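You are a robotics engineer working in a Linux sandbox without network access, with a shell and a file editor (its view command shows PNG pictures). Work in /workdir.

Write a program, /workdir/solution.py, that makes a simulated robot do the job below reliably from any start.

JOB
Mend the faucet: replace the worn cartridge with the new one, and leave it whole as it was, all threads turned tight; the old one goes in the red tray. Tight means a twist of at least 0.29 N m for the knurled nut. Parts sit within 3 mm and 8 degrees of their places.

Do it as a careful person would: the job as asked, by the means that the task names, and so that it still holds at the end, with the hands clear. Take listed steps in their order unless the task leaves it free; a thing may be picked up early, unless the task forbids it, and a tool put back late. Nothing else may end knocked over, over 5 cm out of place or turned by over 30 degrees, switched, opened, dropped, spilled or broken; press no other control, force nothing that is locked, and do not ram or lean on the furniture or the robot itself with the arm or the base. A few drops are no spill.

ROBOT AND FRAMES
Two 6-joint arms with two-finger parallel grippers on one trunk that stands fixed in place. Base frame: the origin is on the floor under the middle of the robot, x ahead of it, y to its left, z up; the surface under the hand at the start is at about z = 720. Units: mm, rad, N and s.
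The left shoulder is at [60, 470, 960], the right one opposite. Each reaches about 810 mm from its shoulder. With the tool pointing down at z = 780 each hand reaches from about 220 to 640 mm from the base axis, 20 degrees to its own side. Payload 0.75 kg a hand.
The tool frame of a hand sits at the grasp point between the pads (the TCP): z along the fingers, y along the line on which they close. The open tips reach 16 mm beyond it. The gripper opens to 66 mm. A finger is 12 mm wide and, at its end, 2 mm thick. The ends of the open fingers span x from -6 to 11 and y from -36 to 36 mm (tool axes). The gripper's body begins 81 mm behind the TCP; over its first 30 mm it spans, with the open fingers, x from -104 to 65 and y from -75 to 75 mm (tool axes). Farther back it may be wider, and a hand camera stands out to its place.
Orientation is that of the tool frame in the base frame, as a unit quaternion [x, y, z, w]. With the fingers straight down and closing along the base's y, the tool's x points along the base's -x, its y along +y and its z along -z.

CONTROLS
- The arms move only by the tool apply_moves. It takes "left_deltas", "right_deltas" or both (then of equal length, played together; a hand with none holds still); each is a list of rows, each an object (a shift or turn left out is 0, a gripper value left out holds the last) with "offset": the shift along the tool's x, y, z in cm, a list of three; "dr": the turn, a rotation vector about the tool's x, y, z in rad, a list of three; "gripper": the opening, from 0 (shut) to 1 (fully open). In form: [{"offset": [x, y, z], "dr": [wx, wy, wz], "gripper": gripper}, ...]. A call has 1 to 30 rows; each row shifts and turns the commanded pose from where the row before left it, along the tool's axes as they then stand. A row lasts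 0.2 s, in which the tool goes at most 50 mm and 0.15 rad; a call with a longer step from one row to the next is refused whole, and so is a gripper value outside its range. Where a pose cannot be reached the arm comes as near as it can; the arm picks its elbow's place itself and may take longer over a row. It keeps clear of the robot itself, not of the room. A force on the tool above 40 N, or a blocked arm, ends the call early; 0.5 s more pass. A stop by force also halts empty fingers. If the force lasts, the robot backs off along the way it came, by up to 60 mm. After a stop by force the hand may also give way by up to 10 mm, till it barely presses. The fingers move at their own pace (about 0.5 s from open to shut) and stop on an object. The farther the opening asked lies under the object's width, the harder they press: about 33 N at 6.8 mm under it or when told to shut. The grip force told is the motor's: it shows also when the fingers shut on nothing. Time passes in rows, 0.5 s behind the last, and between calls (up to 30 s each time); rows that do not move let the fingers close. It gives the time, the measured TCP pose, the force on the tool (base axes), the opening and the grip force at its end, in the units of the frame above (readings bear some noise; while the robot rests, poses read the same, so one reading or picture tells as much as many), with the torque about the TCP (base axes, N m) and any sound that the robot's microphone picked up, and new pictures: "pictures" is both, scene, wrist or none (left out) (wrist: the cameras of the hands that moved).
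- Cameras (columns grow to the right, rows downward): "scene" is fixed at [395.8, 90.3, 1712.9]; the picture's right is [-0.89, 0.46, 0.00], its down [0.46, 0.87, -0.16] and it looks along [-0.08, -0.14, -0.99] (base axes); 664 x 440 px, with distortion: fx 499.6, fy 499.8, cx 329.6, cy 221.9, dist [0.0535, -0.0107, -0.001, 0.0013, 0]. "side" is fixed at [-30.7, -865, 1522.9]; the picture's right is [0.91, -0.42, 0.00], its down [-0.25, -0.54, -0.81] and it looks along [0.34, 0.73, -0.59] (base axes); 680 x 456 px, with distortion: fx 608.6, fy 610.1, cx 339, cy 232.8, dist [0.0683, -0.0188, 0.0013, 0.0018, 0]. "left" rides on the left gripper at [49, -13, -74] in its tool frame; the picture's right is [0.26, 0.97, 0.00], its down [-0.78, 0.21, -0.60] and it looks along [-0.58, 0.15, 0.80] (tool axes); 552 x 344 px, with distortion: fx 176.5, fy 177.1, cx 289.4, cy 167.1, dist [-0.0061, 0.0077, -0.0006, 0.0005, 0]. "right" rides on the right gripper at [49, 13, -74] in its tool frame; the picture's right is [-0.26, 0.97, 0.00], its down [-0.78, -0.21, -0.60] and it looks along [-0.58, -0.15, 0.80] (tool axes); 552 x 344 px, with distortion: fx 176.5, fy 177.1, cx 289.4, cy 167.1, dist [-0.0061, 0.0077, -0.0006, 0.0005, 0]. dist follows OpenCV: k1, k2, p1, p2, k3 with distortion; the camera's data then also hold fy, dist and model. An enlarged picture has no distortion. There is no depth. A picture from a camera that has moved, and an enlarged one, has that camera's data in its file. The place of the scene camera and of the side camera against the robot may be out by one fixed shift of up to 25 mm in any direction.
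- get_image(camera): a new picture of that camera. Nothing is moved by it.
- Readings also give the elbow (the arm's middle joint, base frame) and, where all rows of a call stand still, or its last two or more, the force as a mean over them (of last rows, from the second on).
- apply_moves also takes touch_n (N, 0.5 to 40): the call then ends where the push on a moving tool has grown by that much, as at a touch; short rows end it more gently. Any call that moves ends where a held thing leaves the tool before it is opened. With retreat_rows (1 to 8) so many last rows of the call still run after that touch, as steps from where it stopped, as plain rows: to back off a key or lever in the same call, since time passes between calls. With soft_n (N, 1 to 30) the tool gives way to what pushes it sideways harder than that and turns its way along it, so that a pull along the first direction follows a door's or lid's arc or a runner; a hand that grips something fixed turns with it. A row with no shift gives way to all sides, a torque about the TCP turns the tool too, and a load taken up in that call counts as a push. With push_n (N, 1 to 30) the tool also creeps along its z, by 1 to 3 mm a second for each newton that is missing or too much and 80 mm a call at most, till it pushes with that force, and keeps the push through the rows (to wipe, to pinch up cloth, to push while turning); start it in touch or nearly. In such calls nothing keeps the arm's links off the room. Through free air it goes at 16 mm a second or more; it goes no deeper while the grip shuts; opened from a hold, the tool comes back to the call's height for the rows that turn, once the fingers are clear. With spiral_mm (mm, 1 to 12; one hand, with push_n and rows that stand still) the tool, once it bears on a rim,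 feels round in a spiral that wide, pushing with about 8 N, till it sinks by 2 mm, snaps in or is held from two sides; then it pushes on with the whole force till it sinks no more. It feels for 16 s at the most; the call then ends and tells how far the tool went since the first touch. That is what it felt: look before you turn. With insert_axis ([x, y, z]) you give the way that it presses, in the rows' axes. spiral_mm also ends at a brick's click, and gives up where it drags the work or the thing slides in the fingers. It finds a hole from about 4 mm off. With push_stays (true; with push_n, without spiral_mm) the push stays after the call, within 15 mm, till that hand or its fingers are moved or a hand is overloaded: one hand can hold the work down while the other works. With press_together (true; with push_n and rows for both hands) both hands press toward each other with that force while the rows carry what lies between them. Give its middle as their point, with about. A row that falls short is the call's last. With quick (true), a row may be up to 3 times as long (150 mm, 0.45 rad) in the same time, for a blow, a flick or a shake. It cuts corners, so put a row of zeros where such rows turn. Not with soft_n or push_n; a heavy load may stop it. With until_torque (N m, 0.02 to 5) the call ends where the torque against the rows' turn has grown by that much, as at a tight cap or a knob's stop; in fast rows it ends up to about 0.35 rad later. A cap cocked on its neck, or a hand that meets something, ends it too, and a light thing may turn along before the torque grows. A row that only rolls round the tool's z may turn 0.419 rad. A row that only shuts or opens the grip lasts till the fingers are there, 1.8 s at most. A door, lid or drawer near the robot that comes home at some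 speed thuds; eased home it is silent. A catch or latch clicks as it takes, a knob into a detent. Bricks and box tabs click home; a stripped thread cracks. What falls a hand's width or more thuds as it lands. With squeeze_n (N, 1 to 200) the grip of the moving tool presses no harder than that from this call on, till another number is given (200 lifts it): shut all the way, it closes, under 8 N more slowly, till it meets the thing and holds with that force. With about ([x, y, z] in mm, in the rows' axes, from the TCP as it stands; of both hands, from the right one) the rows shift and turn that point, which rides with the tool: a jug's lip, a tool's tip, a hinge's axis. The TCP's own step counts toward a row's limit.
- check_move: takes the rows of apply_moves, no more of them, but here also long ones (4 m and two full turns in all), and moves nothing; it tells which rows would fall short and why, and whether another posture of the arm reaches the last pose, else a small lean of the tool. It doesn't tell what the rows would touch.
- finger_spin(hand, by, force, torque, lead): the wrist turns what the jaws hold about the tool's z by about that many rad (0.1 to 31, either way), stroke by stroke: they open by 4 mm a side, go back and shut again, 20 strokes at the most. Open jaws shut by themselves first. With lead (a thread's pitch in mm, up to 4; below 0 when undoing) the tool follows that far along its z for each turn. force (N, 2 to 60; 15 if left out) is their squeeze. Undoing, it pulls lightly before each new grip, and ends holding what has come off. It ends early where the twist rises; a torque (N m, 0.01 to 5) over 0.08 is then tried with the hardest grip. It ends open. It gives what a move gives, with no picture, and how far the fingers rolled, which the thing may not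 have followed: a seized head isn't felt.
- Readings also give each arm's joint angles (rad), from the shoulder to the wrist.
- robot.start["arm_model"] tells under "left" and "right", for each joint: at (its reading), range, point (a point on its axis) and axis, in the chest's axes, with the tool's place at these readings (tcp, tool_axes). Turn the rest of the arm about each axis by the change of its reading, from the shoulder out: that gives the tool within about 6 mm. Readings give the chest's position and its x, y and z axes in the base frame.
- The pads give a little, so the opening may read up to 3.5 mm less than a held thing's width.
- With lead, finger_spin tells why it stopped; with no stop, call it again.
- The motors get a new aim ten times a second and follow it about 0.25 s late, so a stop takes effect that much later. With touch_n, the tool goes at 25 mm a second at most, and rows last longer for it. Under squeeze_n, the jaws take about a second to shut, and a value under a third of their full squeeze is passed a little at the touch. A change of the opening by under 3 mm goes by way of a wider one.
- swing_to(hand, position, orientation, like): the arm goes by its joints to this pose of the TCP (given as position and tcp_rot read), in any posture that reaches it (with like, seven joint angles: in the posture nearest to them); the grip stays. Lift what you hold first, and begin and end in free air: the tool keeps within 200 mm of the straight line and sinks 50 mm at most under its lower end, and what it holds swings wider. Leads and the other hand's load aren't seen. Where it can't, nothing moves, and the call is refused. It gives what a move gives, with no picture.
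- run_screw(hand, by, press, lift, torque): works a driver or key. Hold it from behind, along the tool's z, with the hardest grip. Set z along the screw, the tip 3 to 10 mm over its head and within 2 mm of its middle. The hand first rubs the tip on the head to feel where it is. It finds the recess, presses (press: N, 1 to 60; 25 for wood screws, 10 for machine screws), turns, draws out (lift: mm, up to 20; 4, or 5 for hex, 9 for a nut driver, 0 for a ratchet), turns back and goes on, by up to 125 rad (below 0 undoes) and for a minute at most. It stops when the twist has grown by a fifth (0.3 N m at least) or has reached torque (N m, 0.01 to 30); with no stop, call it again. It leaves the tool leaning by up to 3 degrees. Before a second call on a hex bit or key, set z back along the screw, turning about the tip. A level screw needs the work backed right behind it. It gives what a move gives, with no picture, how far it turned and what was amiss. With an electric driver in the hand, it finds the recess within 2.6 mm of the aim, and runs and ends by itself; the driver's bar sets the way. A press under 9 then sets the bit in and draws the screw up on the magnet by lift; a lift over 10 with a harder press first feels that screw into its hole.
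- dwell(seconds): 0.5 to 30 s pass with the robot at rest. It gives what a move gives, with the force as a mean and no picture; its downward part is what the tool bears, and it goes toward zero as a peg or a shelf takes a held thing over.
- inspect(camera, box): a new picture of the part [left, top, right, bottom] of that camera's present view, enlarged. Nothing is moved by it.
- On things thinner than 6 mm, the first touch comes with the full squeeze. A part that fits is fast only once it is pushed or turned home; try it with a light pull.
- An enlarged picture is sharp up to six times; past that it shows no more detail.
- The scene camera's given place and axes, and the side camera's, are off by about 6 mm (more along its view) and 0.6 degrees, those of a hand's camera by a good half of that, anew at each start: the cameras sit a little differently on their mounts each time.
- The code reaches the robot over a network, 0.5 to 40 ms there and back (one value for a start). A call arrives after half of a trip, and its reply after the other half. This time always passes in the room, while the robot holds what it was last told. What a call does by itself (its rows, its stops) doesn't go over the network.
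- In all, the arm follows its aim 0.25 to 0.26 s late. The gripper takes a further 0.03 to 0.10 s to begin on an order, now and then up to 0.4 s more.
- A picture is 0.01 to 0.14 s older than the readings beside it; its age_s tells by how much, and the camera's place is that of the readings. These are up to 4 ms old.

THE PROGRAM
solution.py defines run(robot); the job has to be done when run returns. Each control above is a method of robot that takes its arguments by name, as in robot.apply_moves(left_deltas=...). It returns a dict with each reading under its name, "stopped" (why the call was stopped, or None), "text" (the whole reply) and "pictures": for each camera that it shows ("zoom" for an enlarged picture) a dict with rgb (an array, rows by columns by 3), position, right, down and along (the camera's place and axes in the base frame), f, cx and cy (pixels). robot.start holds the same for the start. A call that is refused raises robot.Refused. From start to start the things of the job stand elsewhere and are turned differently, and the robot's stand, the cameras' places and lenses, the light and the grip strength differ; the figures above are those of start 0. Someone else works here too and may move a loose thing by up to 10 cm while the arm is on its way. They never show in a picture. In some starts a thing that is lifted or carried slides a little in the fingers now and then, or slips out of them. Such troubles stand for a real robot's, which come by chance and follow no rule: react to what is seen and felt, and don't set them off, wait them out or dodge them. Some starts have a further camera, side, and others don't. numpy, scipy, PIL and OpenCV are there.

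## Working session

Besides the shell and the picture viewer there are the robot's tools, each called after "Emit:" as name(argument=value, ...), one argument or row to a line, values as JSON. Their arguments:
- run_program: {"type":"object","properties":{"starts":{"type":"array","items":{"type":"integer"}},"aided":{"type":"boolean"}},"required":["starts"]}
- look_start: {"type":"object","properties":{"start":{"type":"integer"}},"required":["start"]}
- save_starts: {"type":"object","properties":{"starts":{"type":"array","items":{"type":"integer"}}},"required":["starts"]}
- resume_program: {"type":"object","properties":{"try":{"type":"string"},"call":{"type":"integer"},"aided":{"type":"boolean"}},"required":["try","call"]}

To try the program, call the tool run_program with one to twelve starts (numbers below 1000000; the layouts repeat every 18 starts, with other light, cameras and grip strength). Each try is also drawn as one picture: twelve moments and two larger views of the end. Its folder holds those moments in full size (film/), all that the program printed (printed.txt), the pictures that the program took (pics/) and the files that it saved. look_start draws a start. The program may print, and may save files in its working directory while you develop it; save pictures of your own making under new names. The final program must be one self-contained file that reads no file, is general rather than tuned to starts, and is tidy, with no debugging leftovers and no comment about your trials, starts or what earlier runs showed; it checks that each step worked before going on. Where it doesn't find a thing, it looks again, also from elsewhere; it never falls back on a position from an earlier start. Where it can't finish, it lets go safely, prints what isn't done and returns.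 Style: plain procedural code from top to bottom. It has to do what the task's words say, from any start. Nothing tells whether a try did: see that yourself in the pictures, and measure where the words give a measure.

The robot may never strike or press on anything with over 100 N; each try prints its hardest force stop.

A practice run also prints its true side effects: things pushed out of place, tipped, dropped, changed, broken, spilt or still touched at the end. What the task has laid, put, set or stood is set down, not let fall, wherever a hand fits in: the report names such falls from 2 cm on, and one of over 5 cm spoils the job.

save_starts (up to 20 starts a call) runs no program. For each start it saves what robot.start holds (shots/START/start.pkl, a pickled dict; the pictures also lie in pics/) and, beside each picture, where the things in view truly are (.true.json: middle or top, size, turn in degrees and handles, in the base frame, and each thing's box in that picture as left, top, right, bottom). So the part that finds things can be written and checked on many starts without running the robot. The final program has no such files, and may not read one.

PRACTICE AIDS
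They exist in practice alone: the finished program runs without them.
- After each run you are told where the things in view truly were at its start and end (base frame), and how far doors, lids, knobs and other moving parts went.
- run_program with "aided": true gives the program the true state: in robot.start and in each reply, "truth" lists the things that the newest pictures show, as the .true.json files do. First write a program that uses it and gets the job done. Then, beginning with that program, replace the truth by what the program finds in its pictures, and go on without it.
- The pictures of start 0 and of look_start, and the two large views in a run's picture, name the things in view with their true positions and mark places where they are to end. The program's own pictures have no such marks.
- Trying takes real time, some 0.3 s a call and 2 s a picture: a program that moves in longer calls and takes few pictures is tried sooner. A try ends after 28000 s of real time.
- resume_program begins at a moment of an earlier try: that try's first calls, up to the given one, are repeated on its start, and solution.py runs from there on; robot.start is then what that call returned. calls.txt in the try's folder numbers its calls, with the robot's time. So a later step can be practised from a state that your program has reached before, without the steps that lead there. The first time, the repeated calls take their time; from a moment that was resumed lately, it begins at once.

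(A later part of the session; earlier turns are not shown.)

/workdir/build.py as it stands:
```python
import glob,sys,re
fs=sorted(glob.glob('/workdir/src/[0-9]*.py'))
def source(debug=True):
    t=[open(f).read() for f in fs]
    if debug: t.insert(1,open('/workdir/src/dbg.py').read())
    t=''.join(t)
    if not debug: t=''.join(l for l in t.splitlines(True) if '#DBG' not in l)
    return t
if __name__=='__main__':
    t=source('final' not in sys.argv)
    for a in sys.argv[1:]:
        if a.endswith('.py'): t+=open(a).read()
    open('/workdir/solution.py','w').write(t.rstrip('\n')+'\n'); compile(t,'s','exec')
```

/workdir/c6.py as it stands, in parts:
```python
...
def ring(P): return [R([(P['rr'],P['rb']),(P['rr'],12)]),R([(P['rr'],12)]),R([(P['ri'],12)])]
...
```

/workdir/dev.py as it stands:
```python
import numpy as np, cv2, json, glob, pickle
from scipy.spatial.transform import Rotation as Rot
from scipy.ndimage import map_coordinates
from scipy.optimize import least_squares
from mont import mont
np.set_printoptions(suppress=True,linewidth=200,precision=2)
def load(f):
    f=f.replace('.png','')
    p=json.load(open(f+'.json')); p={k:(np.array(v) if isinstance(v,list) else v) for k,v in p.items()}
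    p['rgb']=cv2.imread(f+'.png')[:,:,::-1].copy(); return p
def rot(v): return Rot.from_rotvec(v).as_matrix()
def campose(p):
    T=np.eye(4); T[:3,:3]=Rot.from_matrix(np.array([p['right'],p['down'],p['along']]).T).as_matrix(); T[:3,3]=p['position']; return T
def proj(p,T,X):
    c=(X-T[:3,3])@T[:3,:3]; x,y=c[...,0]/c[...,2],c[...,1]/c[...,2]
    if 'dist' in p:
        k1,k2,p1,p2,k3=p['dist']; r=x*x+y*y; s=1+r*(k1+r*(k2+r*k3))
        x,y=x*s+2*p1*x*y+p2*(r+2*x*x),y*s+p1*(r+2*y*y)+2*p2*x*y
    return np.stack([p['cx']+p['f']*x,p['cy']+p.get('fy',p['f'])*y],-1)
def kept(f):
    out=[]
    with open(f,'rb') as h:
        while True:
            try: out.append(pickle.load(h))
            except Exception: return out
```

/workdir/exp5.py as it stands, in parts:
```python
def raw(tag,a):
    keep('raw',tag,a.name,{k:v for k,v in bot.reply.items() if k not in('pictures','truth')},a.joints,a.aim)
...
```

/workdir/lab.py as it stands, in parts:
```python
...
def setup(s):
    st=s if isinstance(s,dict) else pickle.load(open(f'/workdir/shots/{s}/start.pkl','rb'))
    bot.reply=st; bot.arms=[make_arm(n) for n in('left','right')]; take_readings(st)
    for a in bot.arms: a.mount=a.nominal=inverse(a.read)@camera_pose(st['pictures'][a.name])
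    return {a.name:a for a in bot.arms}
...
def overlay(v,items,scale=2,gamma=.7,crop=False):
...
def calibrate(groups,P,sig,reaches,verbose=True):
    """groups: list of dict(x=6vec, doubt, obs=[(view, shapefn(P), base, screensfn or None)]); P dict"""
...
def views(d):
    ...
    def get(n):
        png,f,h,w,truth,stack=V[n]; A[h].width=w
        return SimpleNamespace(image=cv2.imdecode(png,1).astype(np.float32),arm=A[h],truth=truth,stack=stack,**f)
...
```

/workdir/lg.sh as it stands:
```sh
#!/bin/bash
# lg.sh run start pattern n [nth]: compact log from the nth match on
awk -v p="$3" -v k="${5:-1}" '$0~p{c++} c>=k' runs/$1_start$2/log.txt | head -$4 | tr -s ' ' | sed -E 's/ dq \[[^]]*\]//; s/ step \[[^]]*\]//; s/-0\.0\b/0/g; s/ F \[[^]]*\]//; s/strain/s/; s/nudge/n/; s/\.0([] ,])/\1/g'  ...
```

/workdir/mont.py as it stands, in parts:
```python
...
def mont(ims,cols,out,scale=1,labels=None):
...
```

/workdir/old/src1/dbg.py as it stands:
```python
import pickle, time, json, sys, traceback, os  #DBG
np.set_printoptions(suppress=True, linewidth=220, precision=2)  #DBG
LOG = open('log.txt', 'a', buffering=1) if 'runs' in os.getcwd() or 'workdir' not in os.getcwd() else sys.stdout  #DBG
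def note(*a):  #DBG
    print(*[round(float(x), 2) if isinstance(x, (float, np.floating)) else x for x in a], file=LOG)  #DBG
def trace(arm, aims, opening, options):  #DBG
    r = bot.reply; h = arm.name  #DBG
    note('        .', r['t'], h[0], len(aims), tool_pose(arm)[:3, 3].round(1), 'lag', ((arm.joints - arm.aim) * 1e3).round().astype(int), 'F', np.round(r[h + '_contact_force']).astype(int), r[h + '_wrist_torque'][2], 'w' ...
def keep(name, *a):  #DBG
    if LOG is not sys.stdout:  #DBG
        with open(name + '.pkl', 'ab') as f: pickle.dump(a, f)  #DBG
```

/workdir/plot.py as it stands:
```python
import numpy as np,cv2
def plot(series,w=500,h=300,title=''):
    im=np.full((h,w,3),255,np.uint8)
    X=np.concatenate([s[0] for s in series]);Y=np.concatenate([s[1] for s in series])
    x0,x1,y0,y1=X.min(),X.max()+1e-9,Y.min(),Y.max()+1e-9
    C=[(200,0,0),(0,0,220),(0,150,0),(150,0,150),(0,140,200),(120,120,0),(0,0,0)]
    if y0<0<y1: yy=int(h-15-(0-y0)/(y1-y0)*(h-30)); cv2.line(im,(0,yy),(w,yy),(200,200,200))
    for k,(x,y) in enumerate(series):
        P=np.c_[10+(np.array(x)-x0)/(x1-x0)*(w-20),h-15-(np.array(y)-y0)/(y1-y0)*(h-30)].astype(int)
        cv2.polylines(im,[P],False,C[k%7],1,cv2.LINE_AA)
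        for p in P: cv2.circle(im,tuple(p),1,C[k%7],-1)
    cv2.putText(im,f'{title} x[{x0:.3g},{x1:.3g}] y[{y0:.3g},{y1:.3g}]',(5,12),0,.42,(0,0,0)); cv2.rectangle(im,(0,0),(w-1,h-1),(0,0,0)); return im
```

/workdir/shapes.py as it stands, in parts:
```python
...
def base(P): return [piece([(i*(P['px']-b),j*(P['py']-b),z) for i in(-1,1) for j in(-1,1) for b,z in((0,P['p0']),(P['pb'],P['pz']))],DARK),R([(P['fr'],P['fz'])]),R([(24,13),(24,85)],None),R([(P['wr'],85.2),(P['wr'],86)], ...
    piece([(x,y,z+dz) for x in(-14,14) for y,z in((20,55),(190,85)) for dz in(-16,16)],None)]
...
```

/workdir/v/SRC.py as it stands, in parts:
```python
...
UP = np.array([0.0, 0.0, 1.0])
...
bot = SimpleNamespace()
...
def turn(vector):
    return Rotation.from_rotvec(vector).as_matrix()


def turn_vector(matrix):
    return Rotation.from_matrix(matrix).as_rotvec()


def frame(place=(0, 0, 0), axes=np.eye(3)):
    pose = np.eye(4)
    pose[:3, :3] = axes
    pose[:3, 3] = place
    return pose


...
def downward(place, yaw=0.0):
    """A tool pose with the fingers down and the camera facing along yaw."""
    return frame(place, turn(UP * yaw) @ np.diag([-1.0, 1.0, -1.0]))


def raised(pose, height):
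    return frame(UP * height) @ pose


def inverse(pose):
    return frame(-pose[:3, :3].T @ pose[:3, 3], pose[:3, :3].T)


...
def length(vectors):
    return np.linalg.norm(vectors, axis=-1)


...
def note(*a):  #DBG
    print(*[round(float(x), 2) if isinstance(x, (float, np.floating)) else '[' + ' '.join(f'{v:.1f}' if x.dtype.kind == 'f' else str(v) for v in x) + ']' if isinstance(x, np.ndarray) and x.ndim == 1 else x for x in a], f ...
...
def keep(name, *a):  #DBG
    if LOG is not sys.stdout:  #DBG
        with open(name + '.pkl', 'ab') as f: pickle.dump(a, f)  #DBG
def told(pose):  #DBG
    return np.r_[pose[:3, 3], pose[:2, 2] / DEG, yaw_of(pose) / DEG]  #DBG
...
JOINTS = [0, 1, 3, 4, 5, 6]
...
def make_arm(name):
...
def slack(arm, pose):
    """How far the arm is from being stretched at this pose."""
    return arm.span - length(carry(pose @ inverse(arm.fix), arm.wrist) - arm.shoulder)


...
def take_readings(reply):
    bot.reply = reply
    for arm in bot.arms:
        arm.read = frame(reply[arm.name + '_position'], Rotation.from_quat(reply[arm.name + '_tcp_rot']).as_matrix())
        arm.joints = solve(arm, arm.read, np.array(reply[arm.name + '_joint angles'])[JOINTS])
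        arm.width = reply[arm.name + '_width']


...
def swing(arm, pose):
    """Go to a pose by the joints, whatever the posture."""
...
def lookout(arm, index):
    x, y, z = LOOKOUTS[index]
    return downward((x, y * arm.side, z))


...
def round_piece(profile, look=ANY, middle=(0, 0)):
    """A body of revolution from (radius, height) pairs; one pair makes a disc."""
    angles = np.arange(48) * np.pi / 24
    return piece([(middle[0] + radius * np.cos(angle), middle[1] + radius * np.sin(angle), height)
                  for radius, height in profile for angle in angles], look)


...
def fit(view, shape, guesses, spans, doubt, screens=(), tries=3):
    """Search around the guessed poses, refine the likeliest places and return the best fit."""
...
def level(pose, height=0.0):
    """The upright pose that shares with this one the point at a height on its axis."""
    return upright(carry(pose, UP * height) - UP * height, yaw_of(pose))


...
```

Emit:
run_program(
  starts=[11,4],
  aided=true,
)

```text
start 11: the program ran to its end; ended at 334 s after 339 calls; force stops 0; side effects: none; picture: runs/021_start11/film.png
truly, at the start (base frame, mm): new cartridge middle [556.0, -273.0, 758.0], turned 89.0 degrees; faucet handle middle [495.0, -52.0, 862.0], turned -90.0 degrees; dome cover middle [495.0, -86.0, 826.0], turned -90.0 degrees; scrap top [517.0, 275.0, 724.0], turned -84.0 degrees; spare faucet middle [495.0, -30.0, 770.0], turned -90.0 degrees; white tray middle [402.0, -368.0, 728.0], turned -80.0 degrees; red tray middle [517.0, 275.0, 728.0], turned -84.0 degrees
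truly, at the end (base frame, mm): new cartridge middle [556.0, -273.0, 758.0], turned 89.0 degrees; faucet handle middle [495.0, -52.0, 862.0], turned -90.0 degrees; dome cover middle [495.0, -86.0, 826.0], turned -90.0 degrees; scrap top [517.0, 275.0, 724.0], turned -84.0 degrees; white tray middle [402.0, -368.0, 728.0], turned -80.0 degrees; red tray middle [517.0, 275.0, 728.0], turned -84.0 degrees; spare faucet middle [495.0, -30.0, 770.0], turned -90.0 degrees; side rail middle [490.0, 561.0, 742.0], turned 0.0 degrees
truly, parts that move: green welcome box left inner wall turns from 90 (shut) to 0 (open) degrees: 0 at the start, 0 to 0 on the way, 0 at the end; green welcome box left wall top turns from 90 (shut) to 0 (open) degrees: 0 at the start, 0 to 0 on the way, 0 at the end

start 4: the program ran to its end; ended at 340 s after 339 calls; force stops 1, the hardest at 40 N; side effects: none; picture: runs/021_start4/film.png
truly, at the start (base frame, mm): new cartridge middle [386.0, -237.0, 758.0], turned -1.0 degrees; faucet handle middle [445.0, -52.0, 862.0], turned -90.0 degrees; dome cover middle [445.0, -86.0, 826.0], turned -90.0 degrees; scrap top [315.0, 272.0, 724.0], turned -86.0 degrees; red tray middle [315.0, 272.0, 728.0], turned -86.0 degrees; spare faucet middle [445.0, -30.0, 770.0], turned -90.0 degrees
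truly, at the end (base frame, mm): new cartridge middle [386.0, -237.0, 758.0], turned -1.0 degrees; faucet handle middle [445.0, -52.0, 862.0], turned -90.0 degrees; dome cover middle [445.0, -86.0, 826.0], turned -90.0 degrees; scrap top [315.0, 272.0, 724.0], turned -86.0 degrees; red tray middle [315.0, 272.0, 728.0], turned -86.0 degrees; white tray middle [537.0, -348.0, 728.0], turned -113.0 degrees; spare faucet middle [445.0, -30.0, 770.0], turned -90.0 degrees; side rail middle [440.0, 561.0, 742.0], turned 0.0 degrees; side rail middle [440.0, 615.0, 742.0], turned 0.0 degrees
truly, parts that move: green welcome box left inner wall turns from 90 (shut) to 0 (open) degrees: 0 at the start, 0 to 0 on the way, 0 at the end; green welcome box left wall top turns from 90 (shut) to 0 (open) degrees: 0 at the start, 0 to 0 on the way, 0 at the end
```

```bash
cd /workdir && head -3 runs/021_start4/log.txt | cut -c1-400; tail -2 runs/021_start4/log.txt | cut -c1-300; cat > d2.py <<'E'
from lab import *
from plot import plot
ims=[]
for s in (11,4):
    R=kept(f'runs/021_start{s}/raw.pkl'); L=np.array([r[3]-r[4] for r in R])*1e3; D=np.array([np.array(r[2][r[1]+'_joint angles'])[JOINTS]-r[3] for r in R])*1e3; x=np.arange(len(R))
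    for r,l in zip(R,L):
        if r[0][0]!='ramp': print(r[0],l.round().astype(int),end='; ')
    print()
    ims+=[plot([(x,L[:,1]),(x,L[:,2])],800,260,'lag q2 q3'),plot([(x,L[:,j]) for j in (0,3,4,5)],800,260,'q1 q4 q5 q6'),plot([(x,D[:,j]) for j in range(6)],800,260,'read-solved')]
mont(ims[::3]+ims[1::3]+ims[2::3],2,'v/a.png')
E
python3 d2.py
```

```text
t: 1.4
left_position: [352.0, 316.6, 1060.4]
left_tcp_rot: [0.0, 1.0, 0.008, -0.013]
        . 339.4 r 10 [349.7 -319.4 1055.3] dq [-16.3 -26.9 -24.7 -18.8 -11.5 -11.8] lag [3 33 13 -1 4 5] F [-1 0 -9] -0.06 w 66.0 0.0    {'stops so far': '1, the hardest at 40 N'}
every row is in reach
swing [ 6 28  0 -2 -3  4]; swing [ 4 33 -2  2 -5  2]; ('after', 0, -1) [-1 32 16  0  4 -5]; ('after', 0, 1) [-5 -2  4 -1 -8 -5]; ('after', 0, 1) [-6 -1  4 -2 -8 -7]; ('after', 0, -1) [-3 34 17  4  1 -5]; swing [-2 33 10  2  0 -4]; ('after', 1, -1) [ 1 31 14  1  4 -2]; ('after', 1, 1) [-1 -2  0 -4 -5 -1]; ('after', 1, 1) [-4 -1 -1  1 -6 -4]; ('after', 1, -1) [ 3 34 14  3  3  1]; swing [ 3 34  8  3  5  1]; 
swing [ 8 31 -2 -2  1  8]; swing [ 4 29 -3 -1  2  4]; ('after', 0, -1) [-15   9  18  19  -3 -11]; ('after', 0, 1) [-17 -21   1  17  -8 -20]; ('after', 0, 1) [-15 -19   2  14  -8 -22]; ('after', 0, -1) [-13  11  18  17  -4 -15]; swing [-2 10 12  0  0 -4]; ('after', 1, -1) [ 3 32 13  1  6  4]; ('after', 1, 1) [-4 -1 -1  2 -3 -4]; ('after', 1, 1) [-1  0 -2 -2 -5 -4]; ('after', 1, -1) [ 3 33 13 -1  4  5]; swing [ 3 34 11 -1  5  5]; 
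```

View /workdir/v/a.png

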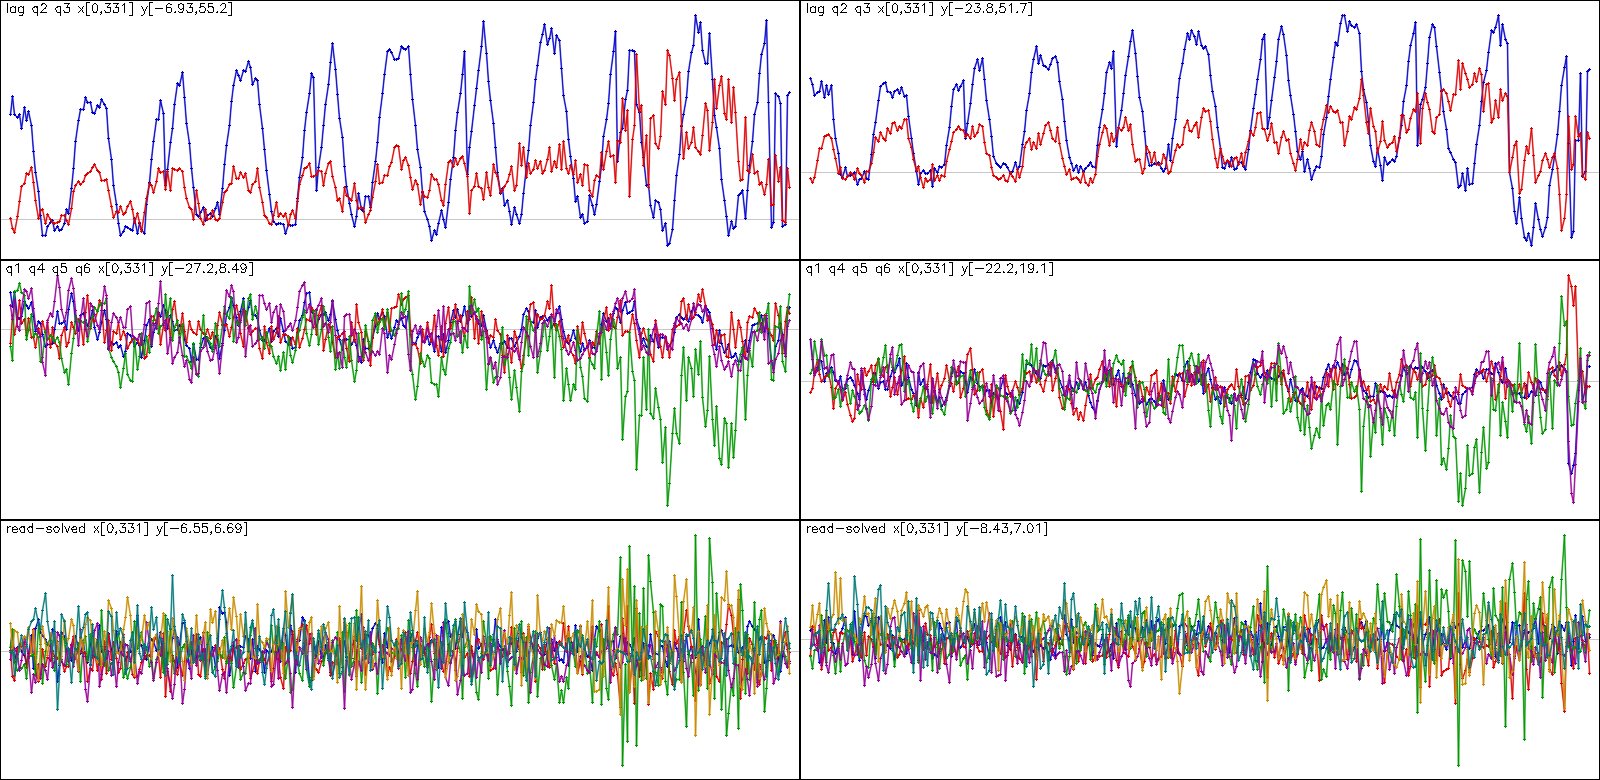

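```bash
cd /workdir && for s in 0 11 12; do awk '/^==/{h=$2" "$4} /HEARD/{match($0,/HEARD.*/); printf "%s %s; ", h, substr($0,RSTART+6,40)}' runs/020_start$s/log.txt | tr -s ' '; echo; done; ./lg.sh 020 0 "== pick_up right handle" 48 | grep -v "^ [ts][re][at]" | cut -c1-135 | tail -19; ./lg.sh 020 0 "== pick_up right dome" 60 | grep -B7 -A1 HEARD| cut -c1-145; cat > d3.py <<'E'
from lab import *
import sys
Q={}
for d in sorted(glob.glob(f'runs/{sys.argv[1]}_start*')):
    M=kept(d+'/moves.pkl'); F=[length(np.array(m[6][:3])) for m in M]; print(d[9:],np.percentile(F,[50,99,100]).round(),end='; ')
    for n,name,f,args in kept(d+'/fits.pkl'):
        if args: Q.setdefault((name,'held' if isinstance(args[1],str) else 'wide' if args[1][0]>10 else ''),[]).append(f.quality)
print()
for k,v in sorted(Q.items()): print(k,len(v),np.percentile(v,[0,10,50,100]),end='; ')
E
python3 d3.py 020
```

```text
pick_up dome pop ; lower dome snap ; 
pick_up dome pop ; lower dome snap ; 
pick_up dome pop ; lower dome snap ; 
 . 97.7 r 1 [447.7 -77.2 864.7] lag [-1 8 -2 4 2 -5] 0.06 w 66.1 0 
 n [0.8 0.4 0.9 0.2 -0.5 0.1] rise 0 s 0.0
 . 98.4 r 1 [448.1 -77.3 864.5] lag [0 9 -4 2 6 -4] 0 w 66.1 0 
 . 99.9 r 1 [448.3 -77.3 864.5] lag [-1 8 -2 2 3 -4] -0.02 w 41.8 33 
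 n [0 0 19 0 0 0] rise 4 s 0.0
 . 100.8 r 2 [447.6 -77.2 865] lag [1 48 -3 0 3 -2] 0 w 41.8 33.1 
 n [0.7 -0.1 18.5 0.2 -0.1 0] rise 4 s 1.4
 . 101.5 r 1 [447.6 -77.2 865.2] lag [2 53 0 0 -2 -1] 0.01 w 41.8 32.4 
 n [0.7 -0.1 18.3 0.2 -0.1 0] rise 4 s 2.51
 . 102.4 r 1 [447.6 -77.4 865.6] lag [2 60 0 2 -2 -3] 0.04 w 41.8 33.2 
 n [0.7 0.1 17.9 0.2 -0.2 -0.1] rise 4 s 3.85
 . 103.2 r 1 [447.7 -77.4 867.6] lag [2 64 -1 2 -1 -4] 0.06 w 41.8 33.7 
 n [0.6 0.1 15.9 0.2 -0.2 -0.1] rise 4 s 4.69
 . 103.9 r 1 [448.4 -76.7 875.5] lag [2 56 0 2 -3 -1] -0.01 w 41.8 32.9 
 n [-0.1 -0.6 8 -0.3 0.2 0.1] rise 4 s 3.09
 . 104.6 r 1 [448.5 -76.8 881.8] lag [4 49 6 -2 -9 3] 0.04 w 41.8 32.6 
 n [-0.2 -0.5 1.7 -0.4 0.7 0.1] rise 2.21 s 1.62
 . 105.3 r 1 [448.3 -78.9 883] lag [1 47 12 1 -10 1] -0.01 w 41.8 32.6 
 n [0 1.6 0.5 -0.3 0.2 0.1] rise 1.03 s 1.32
 n [0.7 2.3 5 0.6 -0.6 0.2] rise 3.52 s 0.91
 . 147 r 1 [449.9 -82 830.2] lag [-4 49 10 2 -1 -2] -0.01 w 65.7 0.2 
 n [1.2 2 4.7 0.6 -0.6 0] rise 3.31 s 1.75
 . 147.7 r 1 [450 -81 830.7] lag [-4 55 9 3 0 -3] 0.01 w 65.7 0.1 
 n [1.1 1 4.2 0.4 -0.5 0] rise 2.95 s 2.79
 . 148.5 r 1 [449.8 -80.4 832.3] lag [-3 55 14 2 -2 -1] 0.07 w 65.7 0 
 settled [1.1 1 4.2 0.4 -0.5 0] 5
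 . 149.9 r 1 [450 -80 834.1] lag [-2 53 11 1 1 -2] 0.02 w 48.3 33 HEARD pop 
 n [0 0 36 0 0 0] rise 4 s 2.46
start0 [10. 31. 34.]; start11 [11. 34. 37.]; start12 [10. 30. 32.]; start16 [11. 35. 36.]; start2 [10. 31. 33.]; start8 [ 9. 28. 32.]; 
('dome', '') 45 [0.76 0.8  0.88 0.92]; ('dome', 'held') 27 [0.69 0.82 0.87 0.92]; ('dome', 'wide') 3 [0.7  0.72 0.79 0.81]; ('faucet', '') 116 [0.26 0.81 0.93 0.96]; ('handle', '') 45 [0.7  0.73 0.77 0.84]; ('handle', 'held') 27 [0.48 0.68 0.75 0.8 ]; ('handle', 'wide') 3 [0.71 0.71 0.74 0.77]; ('new cartridge', '') 26 [0.   0.77 0.83 0.88]; ('new cartridge', 'held') 12 [0.77 0.79 0.83 0.87]; ('new cartridge', 'wide') 7 [0.68 0.74 0.81 0.87]; ('nut', '') 75 [0.83 0.85 0.89 0.94]; ('nut', 'held') 19 [0.75 0.8  0.84 0.9 ]; ('nut', 'wide') 3 [0.91 0.91 0.92 0.92]; ('ring', '') 35 [0.71 0.82 0.91 0.94]; ('ring', 'held') 21 [0.6  0.85 0.88 0.9 ]; ('ring', 'wide') 3 [0.74 0.75 0.79 0.83]; ('worn cartridge', '') 35 [0.58 0.68 0.84 0.9 ]; ('worn cartridge', 'held') 21 [0.6  0.63 0.81 0.86]; ('worn cartridge', 'wide') 3 [0.82 0.82 0.84 0.86]; 
```

```bash
cd /workdir && cat > d4.py <<'E'
from lab import *
G=[]; ims=[]
fn=lambda P:[round_piece([(P['r'],P['b']),(P['r'],P['t'])]),round_piece([(P['r'],P['t'])]),round_piece([(P['i'],P['t'])])]
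for s in (0,11,12,2):
    d=f'runs/020_start{s}'; V,get=views(d); F=kept(d+'/fits.pkl'); fa={n:f for n,name,f,a in F if name=='faucet'}
    for n,name,f,a in F:
        if name=='ring' and abs(f.pose[2,3]-824)<6:
            v=get(n); base=fa[n].pose if n in fa else fit(v,bot.faucet.shape,[level([fa[k] for k in fa if k<n][-1].pose)],(3,3,2),[50,50,5,.005,.005,.3],[(bot.ring.shape,f.pose),(bot.worn.shape,raised(f.pose,-37))]).pose
            print(told(inverse(base)@f.pose)[2].round(1),round(v.pose[2,3]-822),end=' | ')
            G.append(dict(x=np.r_[(inverse(base)@f.pose)[:2,3],0,0,0,0],doubt=[2,2,.02,.002,.002,.001],obs=[(v,fn,base@frame(UP*102))],screens=[(bot.worn.shape,base@frame(UP*66))]))
P=calibrate(G,dict(r=17,b=0,t=11.8,i=12.65),dict(r=1,t=.3,i=1),(6,4,3,3,2))
mont([cv2.resize(overlay(g['obs'][0][0],g['res'],3,crop=True),(300,300)) for g in G[:10]],5,'v/a.png')
E
python3 d4.py
```

```text
107.6 174 | 105.2 119 | 104.7 108 | 104.0 93 | 103.9 91 | 107.5 174 | 105.1 119 | 104.6 107 | 104.1 95 | 104.0 94 | 106.8 172 | 105.0 120 | 104.3 103 | 104.0 96 | 103.7 91 | 107.5 173 | 105.4 121 | 104.7 105 | 104.1 94 | 6 0.357 | 4 0.812 | 3 0.894 | 3 0.937 | 2 0.943 | 
 r=17.43(0.02), t=12.07(0.08), i=12.94(0.02)
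```

View /workdir/v/a.png

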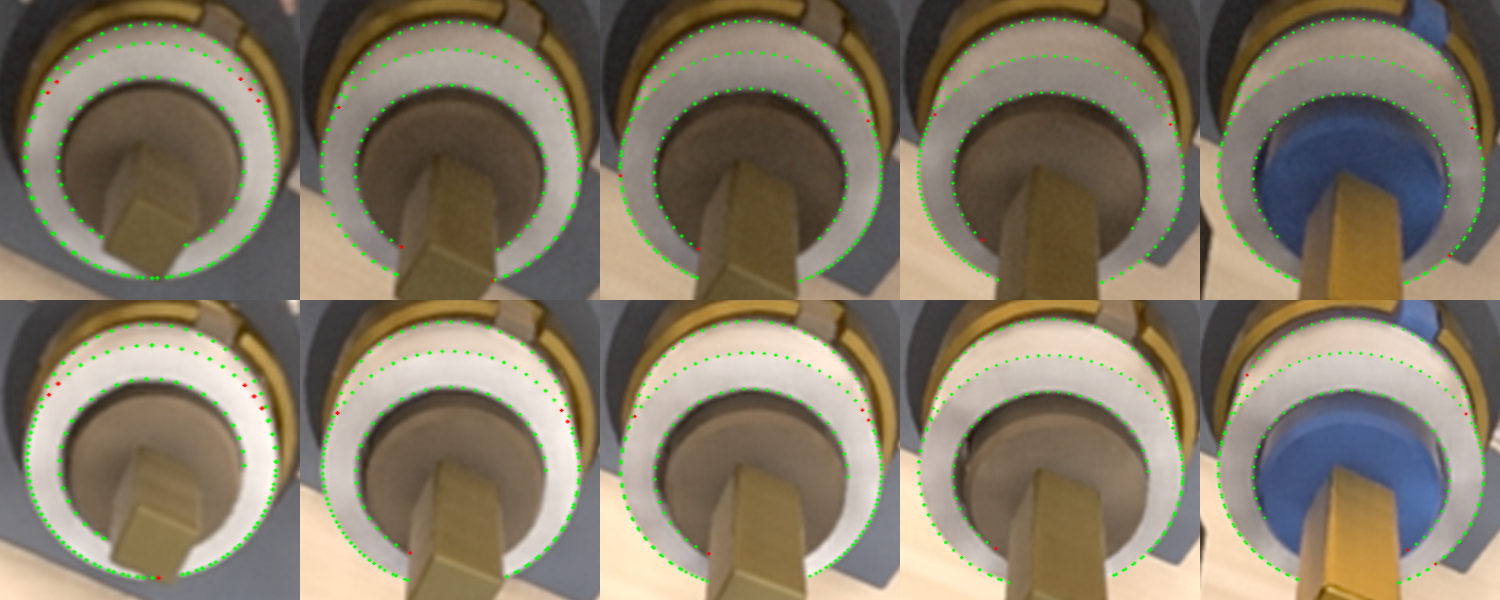

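```bash
cd /workdir && cat > exp5.py <<'E'
def raw(tag,a):
    keep('raw',tag,a.name,{k:v for k,v in bot.reply.items() if k not in('pictures','truth')},a.joints,a.aim)
def run(robot):
    try:
        keep('start',robot.start)
        bot.robot, bot.reply = robot, robot.start
        bot.arms = [make_arm('right'), make_arm('left')]; take_readings(robot.start)
        b,a=bot.arms; swing(b,lookout(b,0)); swing(a,lookout(a,0)); h=-1.15
        T=downward(a.shoulder*[1,1,0]+[480*np.cos(h),480*np.sin(h),840],h); swing(a,raised(T,60)); swing(a,T); r0=480
        def mv(P):
            nonlocal T
            rows=[]
            for p in P: s=inverse(T)@p; T=p; rows.append({'offset':(s[:3,3]/10).tolist(),'dr':turn_vector(s[:3,:3]).tolist()})
            take_readings(robot.apply_moves(left_deltas=rows))
        for r in (480,520,550,570,580,588,594,598,601,604,607,610,604,594,570):
            G=downward(a.shoulder*[1,1,0]+[r*np.cos(h),r*np.sin(h),840],h)
            mv([frame(T[:3,3]+(G[:3,3]-T[:3,3])*f,G[:3,:3]) for f in (.25,.5,.75,1)])
            for sg in (1,-1,1,-1):
                mv([G@frame(a.wrist)@frame(axes=turn([0,sg*x,0]))@frame(-a.wrist) for x in (.02,.015,.01,.005,0)]); raw((r,slack(a,G)),a)
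                if bot.reply['stopped']: note(bot.reply['text'])
    except Exception: note(traceback.format_exc()); print('EXC')
E
python3 build.py exp5.py
```

```text
(no output)
```

Emit:
run_program(
  starts=[16],
  aided=true,
)

```text
start 16: the program ran to its end; ended at 119 s after 79 calls; force stops 0; side effects: none; picture: runs/022_start16/film.png
truly, at the start (base frame, mm): new cartridge middle [450.0, -254.0, 762.0], turned -77.0 degrees; faucet handle middle [445.0, 48.0, 862.0], turned -90.0 degrees; dome cover middle [445.0, 14.0, 826.0], turned -90.0 degrees; scrap top [311.0, 305.0, 724.0], turned -96.0 degrees; spare faucet middle [445.0, 70.0, 770.0], turned -90.0 degrees; white tray middle [451.0, -254.0, 728.0], turned -77.0 degrees; red tray middle [311.0, 305.0, 728.0], turned -96.0 degrees; faucet leaflet middle [666.0, -18.0, 853.0], turned -93.0 degrees
truly, at the end (base frame, mm): new cartridge middle [450.0, -254.0, 762.0], turned -77.0 degrees; faucet handle middle [445.0, 48.0, 862.0], turned -90.0 degrees; dome cover middle [445.0, 14.0, 826.0], turned -90.0 degrees; scrap top [311.0, 305.0, 724.0], turned -96.0 degrees; spare faucet middle [445.0, 70.0, 770.0], turned -90.0 degrees; white tray middle [451.0, -254.0, 728.0], turned -77.0 degrees; red tray middle [311.0, 305.0, 728.0], turned -96.0 degrees; faucet leaflet middle [666.0, -18.0, 853.0], turned -93.0 degrees; tea packet middle [430.0, -540.0, 731.0], turned -82.0 degrees
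```

```bash
cd /workdir && head -30 runs/022_start16/log.txt | cut -c1-300; python3 - <<'E'
from lab import *
A=setup(kept('runs/022_start16/start.pkl')[0][0]); a=A['left']
R=kept('runs/022_start16/raw.pkl')
for i in range(0,len(R),4):
    P=[frame(r[2]['left_position'],Rotation.from_quat(r[2]['left_tcp_rot']).as_matrix()) for r in R[i:i+4]]; s=np.mean([slack(a,p) for p in P])
    print(R[i][0][0],round(R[i][0][1],1),'got',round(s,1),'short',round(s-R[i][0][1],2),'q3',R[i+3][2]['left_joint angles'][3],'tilt',round(np.mean([p[:2,2]@[np.cos(-1.15),np.sin(-1.15)] for p in P])*1e3,1),'r',round(np.mean([length((p[:3,3]-a.shoulder)[:2]) for p in P]),1),'z',P[-1][2,3],'F',[int(length(np.array(r[2]['left_contact_force']))) for r in R[i:i+4]],{k:v for k,v in R[i][2].items() if not k.startswith(('left','right','chest','t','stopped'))} or '')
E
```

```text
480 119.3 got 119.8 short 0.52 q3 1.477 tilt -12.5 r 477.8 z 834.5 F [4, 5, 4, 5] 
520 79.8 got 81.2 short 1.4 q3 1.241 tilt -18.0 r 516.1 z 831.8 F [20, 2, 15, 7] 
550 50.1 got 51.0 short 0.91 q3 1.021 tilt -20.5 r 546.1 z 831.5 F [19, 20, 17, 1] 
570 30.3 got 31.3 short 1.04 q3 0.836 tilt -18.7 r 566.4 z 830.4 F [21, 3, 12, 23] 
580 20.4 got 21.0 short 0.59 q3 0.73 tilt -22.5 r 576.5 z 825.6 F [17, 8, 15, 16] 
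588 12.5 got 13.1 short 0.6 q3 0.616 tilt -22.4 r 584.4 z 826.0 F [29, 3, 13, 21] 
594 6.5 got 7.0 short 0.51 q3 0.492 tilt -18.8 r 591.1 z 829.4 F [15, 9, 32, 4] 
598 2.6 got 2.9 short 0.38 q3 0.396 tilt -25.6 r 594.2 z 819.6 F [27, 17, 4, 3] 
601 -0.4 got 0.3 short 0.76 q3 0.283 tilt -34.9 r 595.6 z 806.7 F [8, 8, 8, 7] 
604 -3.4 got 0.4 short 3.83 q3 0.278 tilt -37.1 r 595.4 z 805.1 F [3, 14, 4, 17] 
607 -6.4 got 0.3 short 6.7 q3 0.302 tilt -32.0 r 596.5 z 805.9 F [2, 10, 9, 5] 
610 -9.3 got 0.3 short 9.63 q3 0.26 tilt -34.8 r 596.4 z 808.6 F [3, 16, 13, 11] 
604 -3.4 got 6.4 short 9.79 q3 0.483 tilt -42.0 r 589.3 z 807.5 F [3, 9, 38, 14] 
594 6.5 got 16.1 short 9.6 q3 0.66 tilt -43.4 r 579.3 z 805.4 F [11, 34, 13, 9] 
570 30.3 got 40.0 short 9.67 q3 0.925 tilt -40.2 r 555.8 z 808.8 F [31, 28, 14, 10] 
```

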